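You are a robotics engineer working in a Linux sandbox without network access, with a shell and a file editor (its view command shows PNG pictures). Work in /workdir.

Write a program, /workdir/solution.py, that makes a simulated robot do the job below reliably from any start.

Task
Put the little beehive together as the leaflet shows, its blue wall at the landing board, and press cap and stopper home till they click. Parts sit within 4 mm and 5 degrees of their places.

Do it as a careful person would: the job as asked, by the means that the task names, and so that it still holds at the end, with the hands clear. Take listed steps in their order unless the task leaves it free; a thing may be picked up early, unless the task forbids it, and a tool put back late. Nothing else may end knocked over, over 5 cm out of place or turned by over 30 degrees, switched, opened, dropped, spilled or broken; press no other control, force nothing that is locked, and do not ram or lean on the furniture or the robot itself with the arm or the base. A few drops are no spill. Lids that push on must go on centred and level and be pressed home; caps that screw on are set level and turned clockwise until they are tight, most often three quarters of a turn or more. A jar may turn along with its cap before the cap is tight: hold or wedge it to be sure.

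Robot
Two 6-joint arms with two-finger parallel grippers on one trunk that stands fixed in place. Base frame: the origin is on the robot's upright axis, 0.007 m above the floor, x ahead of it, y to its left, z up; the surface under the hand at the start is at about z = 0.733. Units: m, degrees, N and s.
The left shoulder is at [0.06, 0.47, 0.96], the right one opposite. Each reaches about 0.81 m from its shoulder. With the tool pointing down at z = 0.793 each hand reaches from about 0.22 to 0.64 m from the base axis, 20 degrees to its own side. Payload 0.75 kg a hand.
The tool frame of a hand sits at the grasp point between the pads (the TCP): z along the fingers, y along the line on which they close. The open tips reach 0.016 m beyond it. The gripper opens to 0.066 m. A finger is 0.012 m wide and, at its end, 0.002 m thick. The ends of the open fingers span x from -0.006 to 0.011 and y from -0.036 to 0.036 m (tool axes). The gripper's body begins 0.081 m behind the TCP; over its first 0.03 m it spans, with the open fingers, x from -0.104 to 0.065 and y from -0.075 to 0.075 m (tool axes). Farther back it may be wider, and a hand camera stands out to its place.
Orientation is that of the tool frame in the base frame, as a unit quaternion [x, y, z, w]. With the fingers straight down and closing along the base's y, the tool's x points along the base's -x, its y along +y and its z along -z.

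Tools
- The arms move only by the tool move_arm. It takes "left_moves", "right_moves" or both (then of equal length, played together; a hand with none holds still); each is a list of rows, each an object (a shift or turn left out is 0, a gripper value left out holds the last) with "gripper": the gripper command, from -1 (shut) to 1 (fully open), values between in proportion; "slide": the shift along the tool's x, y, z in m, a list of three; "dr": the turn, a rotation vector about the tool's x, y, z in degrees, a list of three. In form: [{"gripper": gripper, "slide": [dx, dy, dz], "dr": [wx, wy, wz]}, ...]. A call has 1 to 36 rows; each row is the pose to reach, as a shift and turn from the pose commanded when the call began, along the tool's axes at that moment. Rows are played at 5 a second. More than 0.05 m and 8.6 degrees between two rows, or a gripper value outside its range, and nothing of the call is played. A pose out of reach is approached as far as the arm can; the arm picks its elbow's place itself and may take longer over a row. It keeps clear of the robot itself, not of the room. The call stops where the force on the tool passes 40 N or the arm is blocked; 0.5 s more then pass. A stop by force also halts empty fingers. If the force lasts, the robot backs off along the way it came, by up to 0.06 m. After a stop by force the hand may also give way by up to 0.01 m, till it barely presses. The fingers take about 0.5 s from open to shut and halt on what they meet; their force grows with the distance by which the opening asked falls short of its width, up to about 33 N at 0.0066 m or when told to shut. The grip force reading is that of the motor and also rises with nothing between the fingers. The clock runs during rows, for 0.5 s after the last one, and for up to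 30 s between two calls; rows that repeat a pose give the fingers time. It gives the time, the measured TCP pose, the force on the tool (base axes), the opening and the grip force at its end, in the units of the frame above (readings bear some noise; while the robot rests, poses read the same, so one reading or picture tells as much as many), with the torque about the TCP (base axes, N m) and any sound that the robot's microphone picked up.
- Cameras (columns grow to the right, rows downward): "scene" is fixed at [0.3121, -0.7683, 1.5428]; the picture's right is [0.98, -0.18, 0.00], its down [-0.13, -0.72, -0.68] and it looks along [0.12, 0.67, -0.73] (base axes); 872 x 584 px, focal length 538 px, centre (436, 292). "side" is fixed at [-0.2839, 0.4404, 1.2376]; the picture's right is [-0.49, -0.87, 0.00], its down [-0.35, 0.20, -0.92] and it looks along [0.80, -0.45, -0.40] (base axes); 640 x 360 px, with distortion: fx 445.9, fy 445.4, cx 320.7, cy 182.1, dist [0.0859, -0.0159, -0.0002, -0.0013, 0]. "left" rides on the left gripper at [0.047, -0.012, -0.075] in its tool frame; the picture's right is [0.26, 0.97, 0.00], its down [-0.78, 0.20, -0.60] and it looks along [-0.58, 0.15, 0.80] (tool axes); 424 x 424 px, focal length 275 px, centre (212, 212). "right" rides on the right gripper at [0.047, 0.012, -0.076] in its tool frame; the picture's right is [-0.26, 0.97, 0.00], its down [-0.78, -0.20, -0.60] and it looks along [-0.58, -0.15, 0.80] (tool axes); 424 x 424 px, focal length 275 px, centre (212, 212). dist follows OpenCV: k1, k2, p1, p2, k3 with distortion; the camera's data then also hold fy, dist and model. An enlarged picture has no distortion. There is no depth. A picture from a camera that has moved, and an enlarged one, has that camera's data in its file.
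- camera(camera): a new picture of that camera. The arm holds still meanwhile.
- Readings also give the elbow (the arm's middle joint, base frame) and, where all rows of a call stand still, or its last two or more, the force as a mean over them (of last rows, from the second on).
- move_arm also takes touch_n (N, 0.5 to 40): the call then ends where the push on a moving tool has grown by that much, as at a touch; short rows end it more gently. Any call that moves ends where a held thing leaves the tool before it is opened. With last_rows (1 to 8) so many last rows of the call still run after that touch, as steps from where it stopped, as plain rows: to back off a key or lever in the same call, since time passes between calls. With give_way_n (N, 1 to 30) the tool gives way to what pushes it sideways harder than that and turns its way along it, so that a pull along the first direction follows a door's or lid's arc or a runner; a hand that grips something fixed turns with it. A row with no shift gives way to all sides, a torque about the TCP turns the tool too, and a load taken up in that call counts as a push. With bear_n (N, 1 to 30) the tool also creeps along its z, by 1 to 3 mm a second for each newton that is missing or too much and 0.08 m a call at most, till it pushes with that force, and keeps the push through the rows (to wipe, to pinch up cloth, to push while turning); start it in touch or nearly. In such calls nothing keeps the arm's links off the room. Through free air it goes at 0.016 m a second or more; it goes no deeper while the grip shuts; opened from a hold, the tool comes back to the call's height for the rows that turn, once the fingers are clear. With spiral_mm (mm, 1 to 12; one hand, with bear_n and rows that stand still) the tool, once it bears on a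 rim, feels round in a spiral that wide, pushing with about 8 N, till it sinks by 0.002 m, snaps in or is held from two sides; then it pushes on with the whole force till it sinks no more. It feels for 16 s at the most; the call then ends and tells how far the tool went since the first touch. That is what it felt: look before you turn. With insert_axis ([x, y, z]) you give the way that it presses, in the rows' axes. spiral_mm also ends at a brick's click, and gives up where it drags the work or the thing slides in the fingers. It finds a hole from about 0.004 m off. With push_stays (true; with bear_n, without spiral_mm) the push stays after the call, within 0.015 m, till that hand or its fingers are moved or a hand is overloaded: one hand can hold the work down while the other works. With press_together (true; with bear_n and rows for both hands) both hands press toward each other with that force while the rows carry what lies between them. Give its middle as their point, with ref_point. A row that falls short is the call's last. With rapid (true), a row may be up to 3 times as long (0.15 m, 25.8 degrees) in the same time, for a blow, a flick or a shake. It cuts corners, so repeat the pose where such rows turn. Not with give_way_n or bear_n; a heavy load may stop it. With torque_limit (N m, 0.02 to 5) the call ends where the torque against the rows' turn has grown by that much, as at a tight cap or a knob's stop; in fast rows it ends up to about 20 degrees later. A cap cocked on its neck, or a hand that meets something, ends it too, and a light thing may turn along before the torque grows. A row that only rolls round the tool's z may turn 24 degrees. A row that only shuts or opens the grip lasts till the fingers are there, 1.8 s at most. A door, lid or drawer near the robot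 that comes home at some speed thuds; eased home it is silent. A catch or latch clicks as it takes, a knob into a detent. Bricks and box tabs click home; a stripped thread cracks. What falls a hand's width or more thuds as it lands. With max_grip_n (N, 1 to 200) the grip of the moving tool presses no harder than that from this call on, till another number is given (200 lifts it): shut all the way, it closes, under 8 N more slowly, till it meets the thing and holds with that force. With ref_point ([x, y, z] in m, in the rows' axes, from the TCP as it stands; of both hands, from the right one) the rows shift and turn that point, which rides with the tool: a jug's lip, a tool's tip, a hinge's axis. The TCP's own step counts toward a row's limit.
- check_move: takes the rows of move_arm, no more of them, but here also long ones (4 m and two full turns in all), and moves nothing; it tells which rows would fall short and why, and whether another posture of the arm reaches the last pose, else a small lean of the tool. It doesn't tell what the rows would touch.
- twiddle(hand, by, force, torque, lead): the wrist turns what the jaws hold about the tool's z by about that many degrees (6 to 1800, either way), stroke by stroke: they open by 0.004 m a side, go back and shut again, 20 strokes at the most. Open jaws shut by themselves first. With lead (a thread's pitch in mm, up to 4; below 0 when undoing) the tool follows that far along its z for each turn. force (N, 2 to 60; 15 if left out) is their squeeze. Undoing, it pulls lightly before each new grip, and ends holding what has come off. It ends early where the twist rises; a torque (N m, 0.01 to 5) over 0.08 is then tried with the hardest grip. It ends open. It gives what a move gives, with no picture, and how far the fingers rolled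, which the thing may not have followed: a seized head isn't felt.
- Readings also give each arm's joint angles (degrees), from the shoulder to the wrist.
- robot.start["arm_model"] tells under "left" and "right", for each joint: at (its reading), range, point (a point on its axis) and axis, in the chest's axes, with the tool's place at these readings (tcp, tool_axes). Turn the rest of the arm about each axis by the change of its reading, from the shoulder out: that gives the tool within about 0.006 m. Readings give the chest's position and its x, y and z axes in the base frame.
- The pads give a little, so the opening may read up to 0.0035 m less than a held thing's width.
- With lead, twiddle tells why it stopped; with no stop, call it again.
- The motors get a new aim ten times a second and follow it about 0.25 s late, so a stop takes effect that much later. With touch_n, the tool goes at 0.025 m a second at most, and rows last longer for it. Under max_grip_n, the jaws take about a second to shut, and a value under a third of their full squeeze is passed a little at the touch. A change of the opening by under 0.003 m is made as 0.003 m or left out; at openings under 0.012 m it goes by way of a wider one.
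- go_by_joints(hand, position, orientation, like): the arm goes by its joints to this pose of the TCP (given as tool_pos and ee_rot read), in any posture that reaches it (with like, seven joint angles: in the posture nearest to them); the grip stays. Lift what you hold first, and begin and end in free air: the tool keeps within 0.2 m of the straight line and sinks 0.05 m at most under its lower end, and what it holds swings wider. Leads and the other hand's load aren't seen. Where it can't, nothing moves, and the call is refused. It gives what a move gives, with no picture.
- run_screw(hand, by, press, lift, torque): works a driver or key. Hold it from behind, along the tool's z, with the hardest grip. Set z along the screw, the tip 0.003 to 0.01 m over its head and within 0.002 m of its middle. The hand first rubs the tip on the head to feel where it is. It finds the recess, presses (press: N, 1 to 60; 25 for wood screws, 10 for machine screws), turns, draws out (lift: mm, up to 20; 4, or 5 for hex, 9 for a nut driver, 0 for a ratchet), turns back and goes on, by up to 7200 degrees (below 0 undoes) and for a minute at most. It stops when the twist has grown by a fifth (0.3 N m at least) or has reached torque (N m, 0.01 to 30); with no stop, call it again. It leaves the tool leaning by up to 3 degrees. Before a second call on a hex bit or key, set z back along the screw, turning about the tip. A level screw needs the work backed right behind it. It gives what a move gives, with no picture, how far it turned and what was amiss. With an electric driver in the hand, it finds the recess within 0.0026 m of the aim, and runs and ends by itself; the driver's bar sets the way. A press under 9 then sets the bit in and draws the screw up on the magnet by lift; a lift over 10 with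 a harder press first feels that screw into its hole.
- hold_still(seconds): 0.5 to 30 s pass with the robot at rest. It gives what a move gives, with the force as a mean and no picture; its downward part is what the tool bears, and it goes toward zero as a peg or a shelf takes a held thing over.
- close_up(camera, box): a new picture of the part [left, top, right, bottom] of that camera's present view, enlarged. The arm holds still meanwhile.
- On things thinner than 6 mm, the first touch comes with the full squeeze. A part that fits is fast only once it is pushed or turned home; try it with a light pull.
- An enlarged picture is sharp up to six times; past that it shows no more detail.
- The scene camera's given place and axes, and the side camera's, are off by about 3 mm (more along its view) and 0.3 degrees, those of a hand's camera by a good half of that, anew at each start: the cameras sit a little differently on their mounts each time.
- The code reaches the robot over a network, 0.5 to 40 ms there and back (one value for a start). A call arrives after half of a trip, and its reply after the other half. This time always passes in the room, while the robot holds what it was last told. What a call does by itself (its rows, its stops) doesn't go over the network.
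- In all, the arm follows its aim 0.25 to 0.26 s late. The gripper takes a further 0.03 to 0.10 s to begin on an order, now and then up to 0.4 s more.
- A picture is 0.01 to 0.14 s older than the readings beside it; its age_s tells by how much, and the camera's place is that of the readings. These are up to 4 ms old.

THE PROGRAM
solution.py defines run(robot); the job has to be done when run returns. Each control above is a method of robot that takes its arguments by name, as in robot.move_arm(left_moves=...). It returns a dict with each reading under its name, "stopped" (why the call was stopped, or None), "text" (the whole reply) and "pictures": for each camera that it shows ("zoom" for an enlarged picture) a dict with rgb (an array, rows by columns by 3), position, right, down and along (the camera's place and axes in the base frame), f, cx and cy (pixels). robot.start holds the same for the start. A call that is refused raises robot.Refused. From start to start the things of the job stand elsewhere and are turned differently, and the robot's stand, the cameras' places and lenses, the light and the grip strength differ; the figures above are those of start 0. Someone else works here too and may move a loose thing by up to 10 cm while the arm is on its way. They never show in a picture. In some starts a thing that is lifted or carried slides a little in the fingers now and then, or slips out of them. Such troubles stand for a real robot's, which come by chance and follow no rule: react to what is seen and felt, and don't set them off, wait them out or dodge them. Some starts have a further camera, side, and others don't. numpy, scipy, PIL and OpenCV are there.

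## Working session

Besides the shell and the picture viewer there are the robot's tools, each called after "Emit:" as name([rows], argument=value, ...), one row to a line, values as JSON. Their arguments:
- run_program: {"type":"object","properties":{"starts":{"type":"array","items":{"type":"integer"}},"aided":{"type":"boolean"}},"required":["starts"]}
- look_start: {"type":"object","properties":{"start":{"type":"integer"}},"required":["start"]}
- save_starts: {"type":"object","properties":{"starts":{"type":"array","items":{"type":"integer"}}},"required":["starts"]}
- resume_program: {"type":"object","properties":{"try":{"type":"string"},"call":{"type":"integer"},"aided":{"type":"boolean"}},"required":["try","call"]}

Start 0 reads:
clock: 0.0
left_tool_pos: [0.4008, 0.231, 1.0169]
left_ee_rot: [0.001, 1.0, 0.005, -0.006]
left_wrist_force: [-0.4, 0.2, -0.2]
left_ft_torque: [-0.04, 0.01, 0.02]
left_finger_gap: 0.066
left_grasp_force: 0.1
left_joint angles: [35.1, 12.0, 0.0, 82.6, 0.0, 86.3, 34.9]
left_elbow: [0.159, 0.4009, 1.2411]
right_tool_pos: [0.2826, -0.0571, 1.0547]
right_ee_rot: [-0.003, 1.0, -0.008, -0.004]
right_wrist_force: [-0.4, 0.3, -1.2]
right_ft_torque: [0.01, -0.02, 0.02]
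right_finger_gap: 0.066
right_grasp_force: 0.1
right_joint angles: [61.7, 23.9, 0.0, 57.6, 0.0, 99.5, 61.3]
right_elbow: [0.1439, -0.3149, 1.2099]
chest position: [0.0001, -0.0001, 0.9599]
chest axes: [[1.0, 0.0003, 0.0], [-0.0003, 1.0, 0.0], [0.0, 0.0, 1.0]]
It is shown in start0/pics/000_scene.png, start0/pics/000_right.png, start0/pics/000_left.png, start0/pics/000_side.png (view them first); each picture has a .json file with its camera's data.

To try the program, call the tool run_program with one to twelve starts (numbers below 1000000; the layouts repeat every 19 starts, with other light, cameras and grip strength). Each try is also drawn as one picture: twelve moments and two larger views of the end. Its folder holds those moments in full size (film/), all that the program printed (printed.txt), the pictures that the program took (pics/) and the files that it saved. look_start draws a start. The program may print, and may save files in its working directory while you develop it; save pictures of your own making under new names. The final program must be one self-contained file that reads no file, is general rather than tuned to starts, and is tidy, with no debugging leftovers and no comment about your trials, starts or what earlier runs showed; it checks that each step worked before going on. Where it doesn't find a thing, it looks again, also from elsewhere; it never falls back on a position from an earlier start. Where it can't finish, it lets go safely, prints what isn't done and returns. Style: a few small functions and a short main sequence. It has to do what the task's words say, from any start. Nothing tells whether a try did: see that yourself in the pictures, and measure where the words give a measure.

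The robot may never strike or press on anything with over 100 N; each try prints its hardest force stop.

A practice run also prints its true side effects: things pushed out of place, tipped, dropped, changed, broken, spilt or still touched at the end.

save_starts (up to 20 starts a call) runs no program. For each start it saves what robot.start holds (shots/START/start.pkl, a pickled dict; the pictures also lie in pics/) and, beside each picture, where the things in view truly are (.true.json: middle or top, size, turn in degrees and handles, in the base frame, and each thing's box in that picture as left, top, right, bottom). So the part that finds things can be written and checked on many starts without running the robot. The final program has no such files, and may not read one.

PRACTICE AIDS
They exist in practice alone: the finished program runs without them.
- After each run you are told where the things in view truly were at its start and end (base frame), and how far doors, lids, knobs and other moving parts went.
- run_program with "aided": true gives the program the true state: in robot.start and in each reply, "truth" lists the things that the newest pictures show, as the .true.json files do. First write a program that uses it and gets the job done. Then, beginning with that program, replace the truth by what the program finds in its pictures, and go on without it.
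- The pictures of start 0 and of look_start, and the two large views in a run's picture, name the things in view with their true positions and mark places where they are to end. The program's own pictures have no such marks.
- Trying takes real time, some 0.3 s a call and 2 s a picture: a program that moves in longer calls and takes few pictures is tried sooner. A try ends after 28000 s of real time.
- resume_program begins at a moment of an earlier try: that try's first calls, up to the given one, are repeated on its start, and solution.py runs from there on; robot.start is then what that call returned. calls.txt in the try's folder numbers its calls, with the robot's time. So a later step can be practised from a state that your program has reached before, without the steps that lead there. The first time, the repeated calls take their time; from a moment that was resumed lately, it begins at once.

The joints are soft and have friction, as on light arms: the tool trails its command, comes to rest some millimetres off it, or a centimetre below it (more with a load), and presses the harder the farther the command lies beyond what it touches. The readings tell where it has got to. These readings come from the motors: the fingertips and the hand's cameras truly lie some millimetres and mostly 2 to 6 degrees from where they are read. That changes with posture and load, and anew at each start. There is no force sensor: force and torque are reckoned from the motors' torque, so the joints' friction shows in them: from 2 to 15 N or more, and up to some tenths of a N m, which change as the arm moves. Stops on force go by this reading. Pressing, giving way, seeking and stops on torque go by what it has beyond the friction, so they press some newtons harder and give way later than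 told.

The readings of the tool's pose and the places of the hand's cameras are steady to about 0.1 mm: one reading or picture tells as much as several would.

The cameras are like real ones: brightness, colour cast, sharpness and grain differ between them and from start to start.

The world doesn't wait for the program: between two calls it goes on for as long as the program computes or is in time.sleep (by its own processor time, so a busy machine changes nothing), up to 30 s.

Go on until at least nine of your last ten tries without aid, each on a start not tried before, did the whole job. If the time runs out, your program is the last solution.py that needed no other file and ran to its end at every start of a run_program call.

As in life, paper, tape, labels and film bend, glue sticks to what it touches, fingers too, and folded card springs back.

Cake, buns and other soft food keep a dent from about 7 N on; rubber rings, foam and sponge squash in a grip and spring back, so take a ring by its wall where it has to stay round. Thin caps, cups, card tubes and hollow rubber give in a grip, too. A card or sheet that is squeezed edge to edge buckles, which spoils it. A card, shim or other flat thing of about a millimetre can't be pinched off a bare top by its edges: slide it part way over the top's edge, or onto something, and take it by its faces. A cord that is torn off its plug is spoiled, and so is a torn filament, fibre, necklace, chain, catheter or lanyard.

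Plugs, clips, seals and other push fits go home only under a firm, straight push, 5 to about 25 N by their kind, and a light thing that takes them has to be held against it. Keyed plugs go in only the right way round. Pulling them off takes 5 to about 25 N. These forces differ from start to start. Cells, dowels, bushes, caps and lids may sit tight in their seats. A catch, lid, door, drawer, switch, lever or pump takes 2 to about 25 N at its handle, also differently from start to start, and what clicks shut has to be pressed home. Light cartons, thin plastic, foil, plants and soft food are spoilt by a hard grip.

```bash
cd /workdir; ls -laR . | head -50; for f in start0/pics/*.json; do echo $f; cat $f; echo; done; nproc; free -g; python3 -V
```

```text
.:
total 16
drwxr-xr-x  4 agent agent 4096 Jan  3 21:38 .
drwxr-xr-x 22 root  root  4096 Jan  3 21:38 ..
drwxr-xr-x  2 agent agent 4096 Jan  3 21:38 pics
drwxr-xr-x  3 agent agent 4096 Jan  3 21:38 start0

./pics:
total 8
drwxr-xr-x 2 agent agent 4096 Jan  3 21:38 .
drwxr-xr-x 4 agent agent 4096 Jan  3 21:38 ..

./start0:
total 12
drwxr-xr-x 3 agent agent 4096 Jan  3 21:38 .
drwxr-xr-x 4 agent agent 4096 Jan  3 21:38 ..
drwxr-xr-x 2 agent agent 4096 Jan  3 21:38 pics

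./start0/pics:
total 1588
drwxr-xr-x 2 agent agent   4096 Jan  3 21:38 .
drwxr-xr-x 3 agent agent   4096 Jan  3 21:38 ..
-rw-r--r-- 1 agent agent    197 Jan  1  1970 000_left.json
-rw-r--r-- 1 agent agent 248992 Jan  1  1970 000_left.png
-rw-r--r-- 1 agent agent    198 Jan  1  1970 000_right.json
-rw-r--r-- 1 agent agent 246495 Jan  1  1970 000_right.png
-rw-r--r-- 1 agent agent    199 Jan  1  1970 000_scene.json
-rw-r--r-- 1 agent agent 726268 Jan  1  1970 000_scene.png
-rw-r--r-- 1 agent agent    280 Jan  1  1970 000_side.json
-rw-r--r-- 1 agent agent 370630 Jan  1  1970 000_side.png
start0/pics/000_left.json
{"position": [0.3547, 0.2181, 1.0934], "right": [-0.2542, 0.967, 0.0139], "down": [0.7842, 0.1976, 0.5882], "along": [0.5661, 0.1604, -0.8086], "f": 275.1, "cx": 212.0, "cy": 212.0, "age_s": 0.032}
start0/pics/000_right.json
{"position": [0.2355, -0.0429, 1.1308], "right": [0.25, 0.9681, -0.018], "down": [0.7828, -0.1911, 0.5922], "along": [0.5699, -0.1621, -0.8056], "f": 275.1, "cx": 212.0, "cy": 212.0, "age_s": 0.028}
start0/pics/000_scene.json
{"position": [0.3121, -0.7683, 1.5428], "right": [0.9836, -0.1803, 0.0], "down": [-0.1319, -0.7199, -0.6814], "along": [0.1228, 0.6703, -0.7319], "f": 537.8, "cx": 436.0, "cy": 292.0, "age_s": 0.072}
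start0/pics/000_side.json
{"position": [-0.2839, 0.4404, 1.2376], "right": [-0.4889, -0.8724, 0.0], "down": [-0.3508, 0.1966, -0.9156], "along": [0.7987, -0.4476, -0.4022], "f": 445.9, "cx": 320.7, "cy": 182.1, "fy": 445.4, "dist": [0.0859, -0.0159, -0.0002, -0.0013, 0], "model": "radial", "age_s": 0.089}
2
               total        used        free      shared  buff/cache   available
Mem:               3           0           3           0           0           3
Swap:              0           0           0
Python 3.13.15
```

View /workdir/start0/pics/000_scene.png

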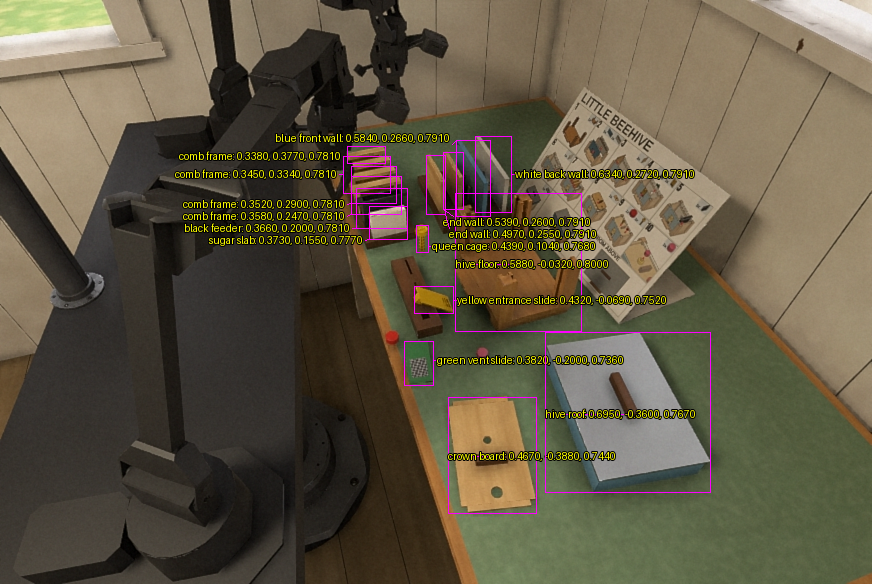

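View /workdir/start0/pics/000_right.png

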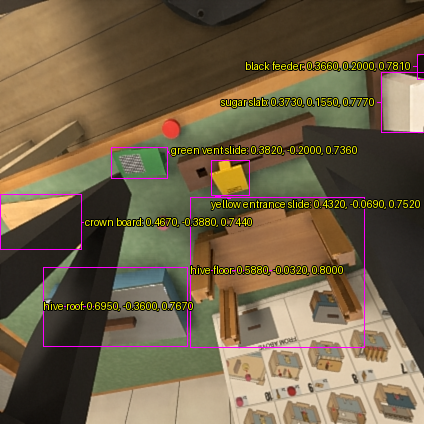

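View /workdir/start0/pics/000_left.png

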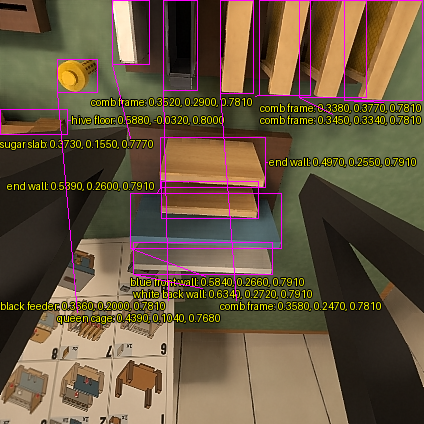

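View /workdir/start0/pics/000_side.png

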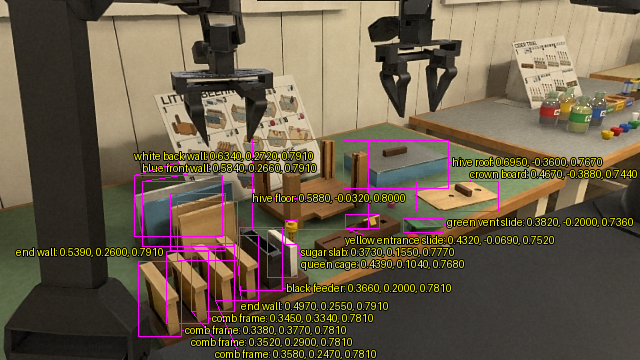

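Emit:
save_starts(starts=[0,1,2,3,4,5,6,7,8,9,10,11,12,13,14,15,16,17,18])

```text
shots/0: start.pkl, pics/000_scene.true.json, pics/000_right.true.json, pics/000_left.true.json, pics/000_side.true.json
shots/1: start.pkl, pics/000_scene.true.json, pics/000_right.true.json, pics/000_left.true.json, pics/000_side.true.json
shots/2: start.pkl, pics/000_scene.true.json, pics/000_right.true.json, pics/000_left.true.json, pics/000_side.true.json
shots/3: start.pkl, pics/000_scene.true.json, pics/000_right.true.json, pics/000_left.true.json, pics/000_side.true.json
shots/4: start.pkl, pics/000_scene.true.json, pics/000_right.true.json, pics/000_left.true.json, pics/000_side.true.json
shots/5: start.pkl, pics/000_scene.true.json, pics/000_right.true.json, pics/000_left.true.json, pics/000_side.true.json
shots/6: start.pkl, pics/000_scene.true.json, pics/000_right.true.json, pics/000_left.true.json, pics/000_side.true.json
shots/7: start.pkl, pics/000_scene.true.json, pics/000_right.true.json, pics/000_left.true.json, pics/000_side.true.json
shots/8: start.pkl, pics/000_scene.true.json, pics/000_right.true.json, pics/000_left.true.json, pics/000_side.true.json
shots/9: start.pkl, pics/000_scene.true.json, pics/000_right.true.json, pics/000_left.true.json, pics/000_side.true.json
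shots/10: start.pkl, pics/000_scene.true.json, pics/000_right.true.json, pics/000_left.true.json, pics/000_side.true.json
shots/11: start.pkl, pics/000_scene.true.json, pics/000_right.true.json, pics/000_left.true.json, pics/000_side.true.json
shots/12: start.pkl, pics/000_scene.true.json, pics/000_right.true.json, pics/000_left.true.json, pics/000_side.true.json
shots/13: start.pkl, pics/000_scene.true.json, pics/000_right.true.json, pics/000_left.true.json, pics/000_side.true.json
shots/14: start.pkl, pics/000_scene.true.json, pics/000_right.true.json, pics/000_left.true.json, pics/000_side.true.json
shots/15: start.pkl, pics/000_scene.true.json, pics/000_right.true.json, pics/000_left.true.json, pics/000_side.true.json
shots/16: start.pkl, pics/000_scene.true.json, pics/000_right.true.json, pics/000_left.true.json, pics/000_side.true.json
shots/17: start.pkl, pics/000_scene.true.json, pics/000_right.true.json, pics/000_left.true.json, pics/000_side.true.json
shots/18: start.pkl, pics/000_scene.true.json, pics/000_right.true.json, pics/000_left.true.json, pics/000_side.true.json
```

```bash
cd /workdir; ls -R shots | head -40; cat shots/0/pics/*scene.true.json
```

```text
shots:
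0
1
10
11
12
13
14
15
16
17
18
2
3
4
5
6
7
8
9

shots/0:
pics
start.pkl

shots/0/pics:
000_left.json
000_left.png
000_left.true.json
000_right.json
000_right.png
000_right.true.json
000_scene.json
000_scene.png
000_scene.true.json
000_side.json
000_side.png
000_side.true.json

shots/1:
{"time_s": 0.0, "things": [{"name": "hive floor", "centre": [0.588, -0.032, 0.8], "size": [0.23, 0.181, 0.135], "yaw": -81.0, "tilt": 0, "foot_top_z": [0.733, 0.868], "box": [455, 193, 581, 331]}, {"name": "blue front wall", "centre": [0.584, 0.266, 0.791], "size": [0.185, 0.026, 0.105], "yaw": -83.0, "tilt": 0, "foot_top_z": [0.739, 0.844], "box": [456, 140, 490, 216]}, {"name": "white back wall", "centre": [0.634, 0.272, 0.791], "size": [0.185, 0.026, 0.105], "yaw": -83.0, "tilt": 0, "foot_top_z": [0.739, 0.844], "box": [475, 136, 511, 212]}, {"name": "end wall", "centre": [0.539, 0.26, 0.791], "size": [0.109, 0.01, 0.105], "yaw": -83.0, "tilt": 0, "foot_top_z": [0.739, 0.844], "box": [443, 152, 463, 209]}, {"name": "end wall", "centre": [0.497, 0.255, 0.791], "size": [0.109, 0.01, 0.105], "yaw": -83.0, "tilt": 0, "foot_top_z": [0.739, 0.844], "box": [426, 155, 445, 214]}, {"name": "yellow entrance slide", "centre": [0.432, -0.069, 0.752], "size": [0.044, 0.018, 0.08], "yaw": -85.0, "tilt": 53, "foot_top_z": [0.721, 0.782], "box": [414, 286, 453, 313]}, {"name": "green vent slide", "centre": [0.382, -0.2, 0.736], "size": [0.044, 0.018, 0.08], "yaw": 178.0, "tilt": 77, "foot_top_z": [0.719, 0.754], "box": [404, 341, 433, 385]}, {"name": "comb frame", "centre": [0.338, 0.377, 0.781], "size": [0.019, 0.113, 0.085], "yaw": -81.0, "tilt": 0, "foot_top_z": [0.739, 0.824], "box": [347, 146, 385, 163]}, {"name": "comb frame", "centre": [0.345, 0.334, 0.781], "size": [0.019, 0.113, 0.085], "yaw":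 -81.0, "tilt": 0, "foot_top_z": [0.739, 0.824], "box": [343, 156, 390, 193]}, {"name": "comb frame", "centre": [0.352, 0.29, 0.781], "size": [0.019, 0.113, 0.085], "yaw": -81.0, "tilt": 0, "foot_top_z": [0.739, 0.824], "box": [351, 166, 396, 203]}, {"name": "comb frame", "centre": [0.358, 0.247, 0.781], "size": [0.019, 0.113, 0.085], "yaw": -81.0, "tilt": 0, "foot_top_z": [0.739, 0.824], "box": [351, 176, 401, 214]}, {"name": "black feeder", "centre": [0.366, 0.2, 0.781], "size": [0.024, 0.113, 0.085], "yaw": -81.0, "tilt": 0, "foot_top_z": [0.739, 0.824], "box": [356, 188, 407, 228]}, {"name": "sugar slab", "centre": [0.373, 0.155, 0.777], "size": [0.015, 0.078, 0.076], "yaw": -81.0, "tilt": 0, "foot_top_z": [0.739, 0.815], "box": [369, 206, 407, 239]}, {"name": "crown board", "centre": [0.467, -0.388, 0.744], "size": [0.19, 0.114, 0.023], "yaw": -94.0, "tilt": 0, "foot_top_z": [0.733, 0.756], "box": [448, 397, 536, 513]}, {"name": "queen cage", "centre": [0.439, 0.104, 0.768], "size": [0.026, 0.026, 0.07], "yaw": 11.0, "tilt": 0, "foot_top_z": [0.733, 0.803], "box": [416, 225, 428, 252]}, {"name": "hive roof", "centre": [0.695, -0.36, 0.767], "size": [0.252, 0.176, 0.068], "yaw": -91.0, "tilt": 0, "foot_top_z": [0.733, 0.801], "box": [545, 332, 710, 492]}]}
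```

```bash
cd /workdir; python3 -c "
import pickle, numpy as np
s=pickle.load(open('shots/0/start.pkl','rb'))
for k,v in s.items():
    if k=='pictures':
        for c,p in v.items(): print(c,{a:(b.shape if a=='rgb' else b) for a,b in p.items()})
    else: print(k,repr(v))
import cv2, scipy; print(cv2.__version__, scipy.__version__, np.__version__)
"; pip list 2>/dev/null; which gcc g++ cc
```

```text
stopped None
text 'clock: 0.0\nleft_tool_pos: [0.4008, 0.231, 1.0169]\nleft_ee_rot: [0.001, 1.0, 0.005, -0.006]\nleft_wrist_force: [-0.4, 0.2, -0.2]\nleft_ft_torque: [-0.04, 0.01, 0.02]\nleft_finger_gap: 0.066\nleft_grasp_force: 0.1\nleft_joint angles: [35.1, 12.0, 0.0, 82.6, 0.0, 86.3, 34.9]\nleft_elbow: [0.159, 0.4009, 1.2411]\nright_tool_pos: [0.2826, -0.0571, 1.0547]\nright_ee_rot: [-0.003, 1.0, -0.008, -0.004]\nright_wrist_force: [-0.4, 0.3, -1.2]\nright_ft_torque: [0.01, -0.02, 0.02]\nright_finger_gap: 0.066\nright_grasp_force: 0.1\nright_joint angles: [61.7, 23.9, 0.0, 57.6, 0.0, 99.5, 61.3]\nright_elbow: [0.1439, -0.3149, 1.2099]\nchest position: [0.0001, -0.0001, 0.9599]\nchest axes: [[1.0, 0.0003, 0.0], [-0.0003, 1.0, 0.0], [0.0, 0.0, 1.0]]'
clock 0.0
left_tool_pos [0.4008, 0.231, 1.0169]
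left_ee_rot [0.001, 1.0, 0.005, -0.006]
left_wrist_force [-0.4, 0.2, -0.2]
left_ft_torque [-0.04, 0.01, 0.02]
left_finger_gap 0.066
left_grasp_force 0.1
left_joint angles [35.1, 12.0, 0.0, 82.6, 0.0, 86.3, 34.9]
left_elbow [0.159, 0.4009, 1.2411]
right_tool_pos [0.2826, -0.0571, 1.0547]
right_ee_rot [-0.003, 1.0, -0.008, -0.004]
right_wrist_force [-0.4, 0.3, -1.2]
right_ft_torque [0.01, -0.02, 0.02]
right_finger_gap 0.066
right_grasp_force 0.1
right_joint angles [61.7, 23.9, 0.0, 57.6, 0.0, 99.5, 61.3]
right_elbow [0.1439, -0.3149, 1.2099]
chest position [0.0001, -0.0001, 0.9599]
chest axes [[1.0, 0.0003, 0.0], [-0.0003, 1.0, 0.0], [0.0, 0.0, 1.0]]
scene {'position': array([ 0.3121, -0.7683,  1.5428]), 'right': array([ 0.9836, -0.1803,  0.    ]), 'down': array([-0.1319, -0.7199, -0.6814]), 'along': array([ 0.1228,  0.6703, -0.7319]), 'f': 537.8, 'cx': 436.0, 'cy': 292.0, 'age_s': 0.072, 'rgb': (584, 872, 3)}
right {'position': array([ 0.2355, -0.0429,  1.1308]), 'right': array([ 0.25  ,  0.9681, -0.018 ]), 'down': array([ 0.7828, -0.1911,  0.5922]), 'along': array([ 0.5699, -0.1621, -0.8056]), 'f': 275.1, 'cx': 212.0, 'cy': 212.0, 'age_s': 0.028, 'rgb': (424, 424, 3)}
left {'position': array([0.3547, 0.2181, 1.0934]), 'right': array([-0.2542,  0.967 ,  0.0139]), 'down': array([0.7842, 0.1976, 0.5882]), 'along': array([ 0.5661,  0.1604, -0.8086]), 'f': 275.1, 'cx': 212.0, 'cy': 212.0, 'age_s': 0.032, 'rgb': (424, 424, 3)}
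side {'position': array([-0.2839,  0.4404,  1.2376]), 'right': array([-0.4889, -0.8724,  0.    ]), 'down': array([-0.3508,  0.1966, -0.9156]), 'along': array([ 0.7987, -0.4476, -0.4022]), 'f': 445.9, 'cx': 320.7, 'cy': 182.1, 'fy': 445.4, 'dist': array([ 0.0859, -0.0159, -0.0002, -0.0013,  0.    ]), 'model': 'radial', 'age_s': 0.089, 'rgb': (360, 640, 3)}
arm_model {'left': {'at': [35.08, 12.05, 0.0, 82.6, -0.05, 86.32, 34.88], 'range': [[-175.0, 175.0], [-104.0, 70.0], [0.0, 0.0], [2.0, 178.0], [-175.0, 175.0], [-105.0, 126.0], [-175.0, 175.0]], 'point': [[0.06, 0.47, -0.0481], [0.06, 0.47, 0.0], [0.06, 0.47, 0.0], [0.1589, 0.4005, 0.281], [0.3221, 0.286, 0.2647], [0.4036, 0.2287, 0.2566], [0.4022, 0.2298, 0.1519]], 'axis': [[0.0, 0.0, -1.0], [0.5747, 0.8184, 0.0], [0.0, 0.0, 0.0], [0.5747, 0.8184, 0.0], [-0.8157, 0.5728, 0.0811], [0.5747, 0.8184, 0.0008], [0.0135, -0.0104, 0.9999]], 'slides': [False, False, False, False, False, False, False], 'tcp': [0.401, 0.2308, 0.0569], 'tool_axes': [[-0.9999, 0.0027, 0.0127], [0.0028, 0.9999, 0.0104], [-0.0127, 0.0104, -0.9999]]}, 'right': {'at': [61.67, 23.9, 0.0, 57.62, 0.04, 99.54, 61.31], 'range': [[-175.0, 175.0], [-104.0, 70.0], [0.0, 0.0], [2.0, 178.0], [-175.0, 175.0], [-105.0, 126.0], [-175.0, 175.0]], 'point': [[0.06, -0.47, -0.048], [0.06, -0.47, 0.0], [0.06, -0.47, 0.0], [0.1435, -0.3151, 0.2501], [0.2374, -0.141, 0.2796], [0.2844, -0.0539, 0.2943], [0.2834, -0.0556, 0.1896]], 'axis': [[0.0, 0.0, 1.0], [-0.8802, 0.4746, 0.0], [0.0, 0.0, 0.0], [-0.8802, 0.4746, 0.0], [0.4694, 0.8706, 0.1474], [-0.8802, 0.4745, 0.0007], [-0.0094, -0.0161, -0.9998]], 'slides': [False, False, False, False, False, False, False], 'tcp': [0.2826, -0.0571, 0.0946], 'tool_axes': [[-0.9999, -0.0054, 0.0087], [-0.0056, 0.9999, -0.016], [-0.0086,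 -0.0161, -0.9998]]}}
4.12.0 1.16.1 2.3.5which: no gcc in (/usr/local/sbin:/usr/local/bin:/usr/sbin:/usr/bin:/sbin:/bin)
which: no g++ in (/usr/local/sbin:/usr/local/bin:/usr/sbin:/usr/bin:/sbin:/bin)
which: no cc in (/usr/local/sbin:/usr/local/bin:/usr/sbin:/usr/bin:/sbin:/bin)
```

```bash
cd /workdir; mkdir -p v; python3 -c "
from PIL import Image
for k in range(5):
    im=Image.new('RGB',(872*2,584*2))
    for i in range(4):
        n=k*4+i
        if n<19: im.paste(Image.open(f'shots/{n}/pics/000_scene.png'),((i%2)*872,(i//2)*584))
    im.save(f'v/sc{k}.jpg',quality=90)
"
```

```text
(no output)
```

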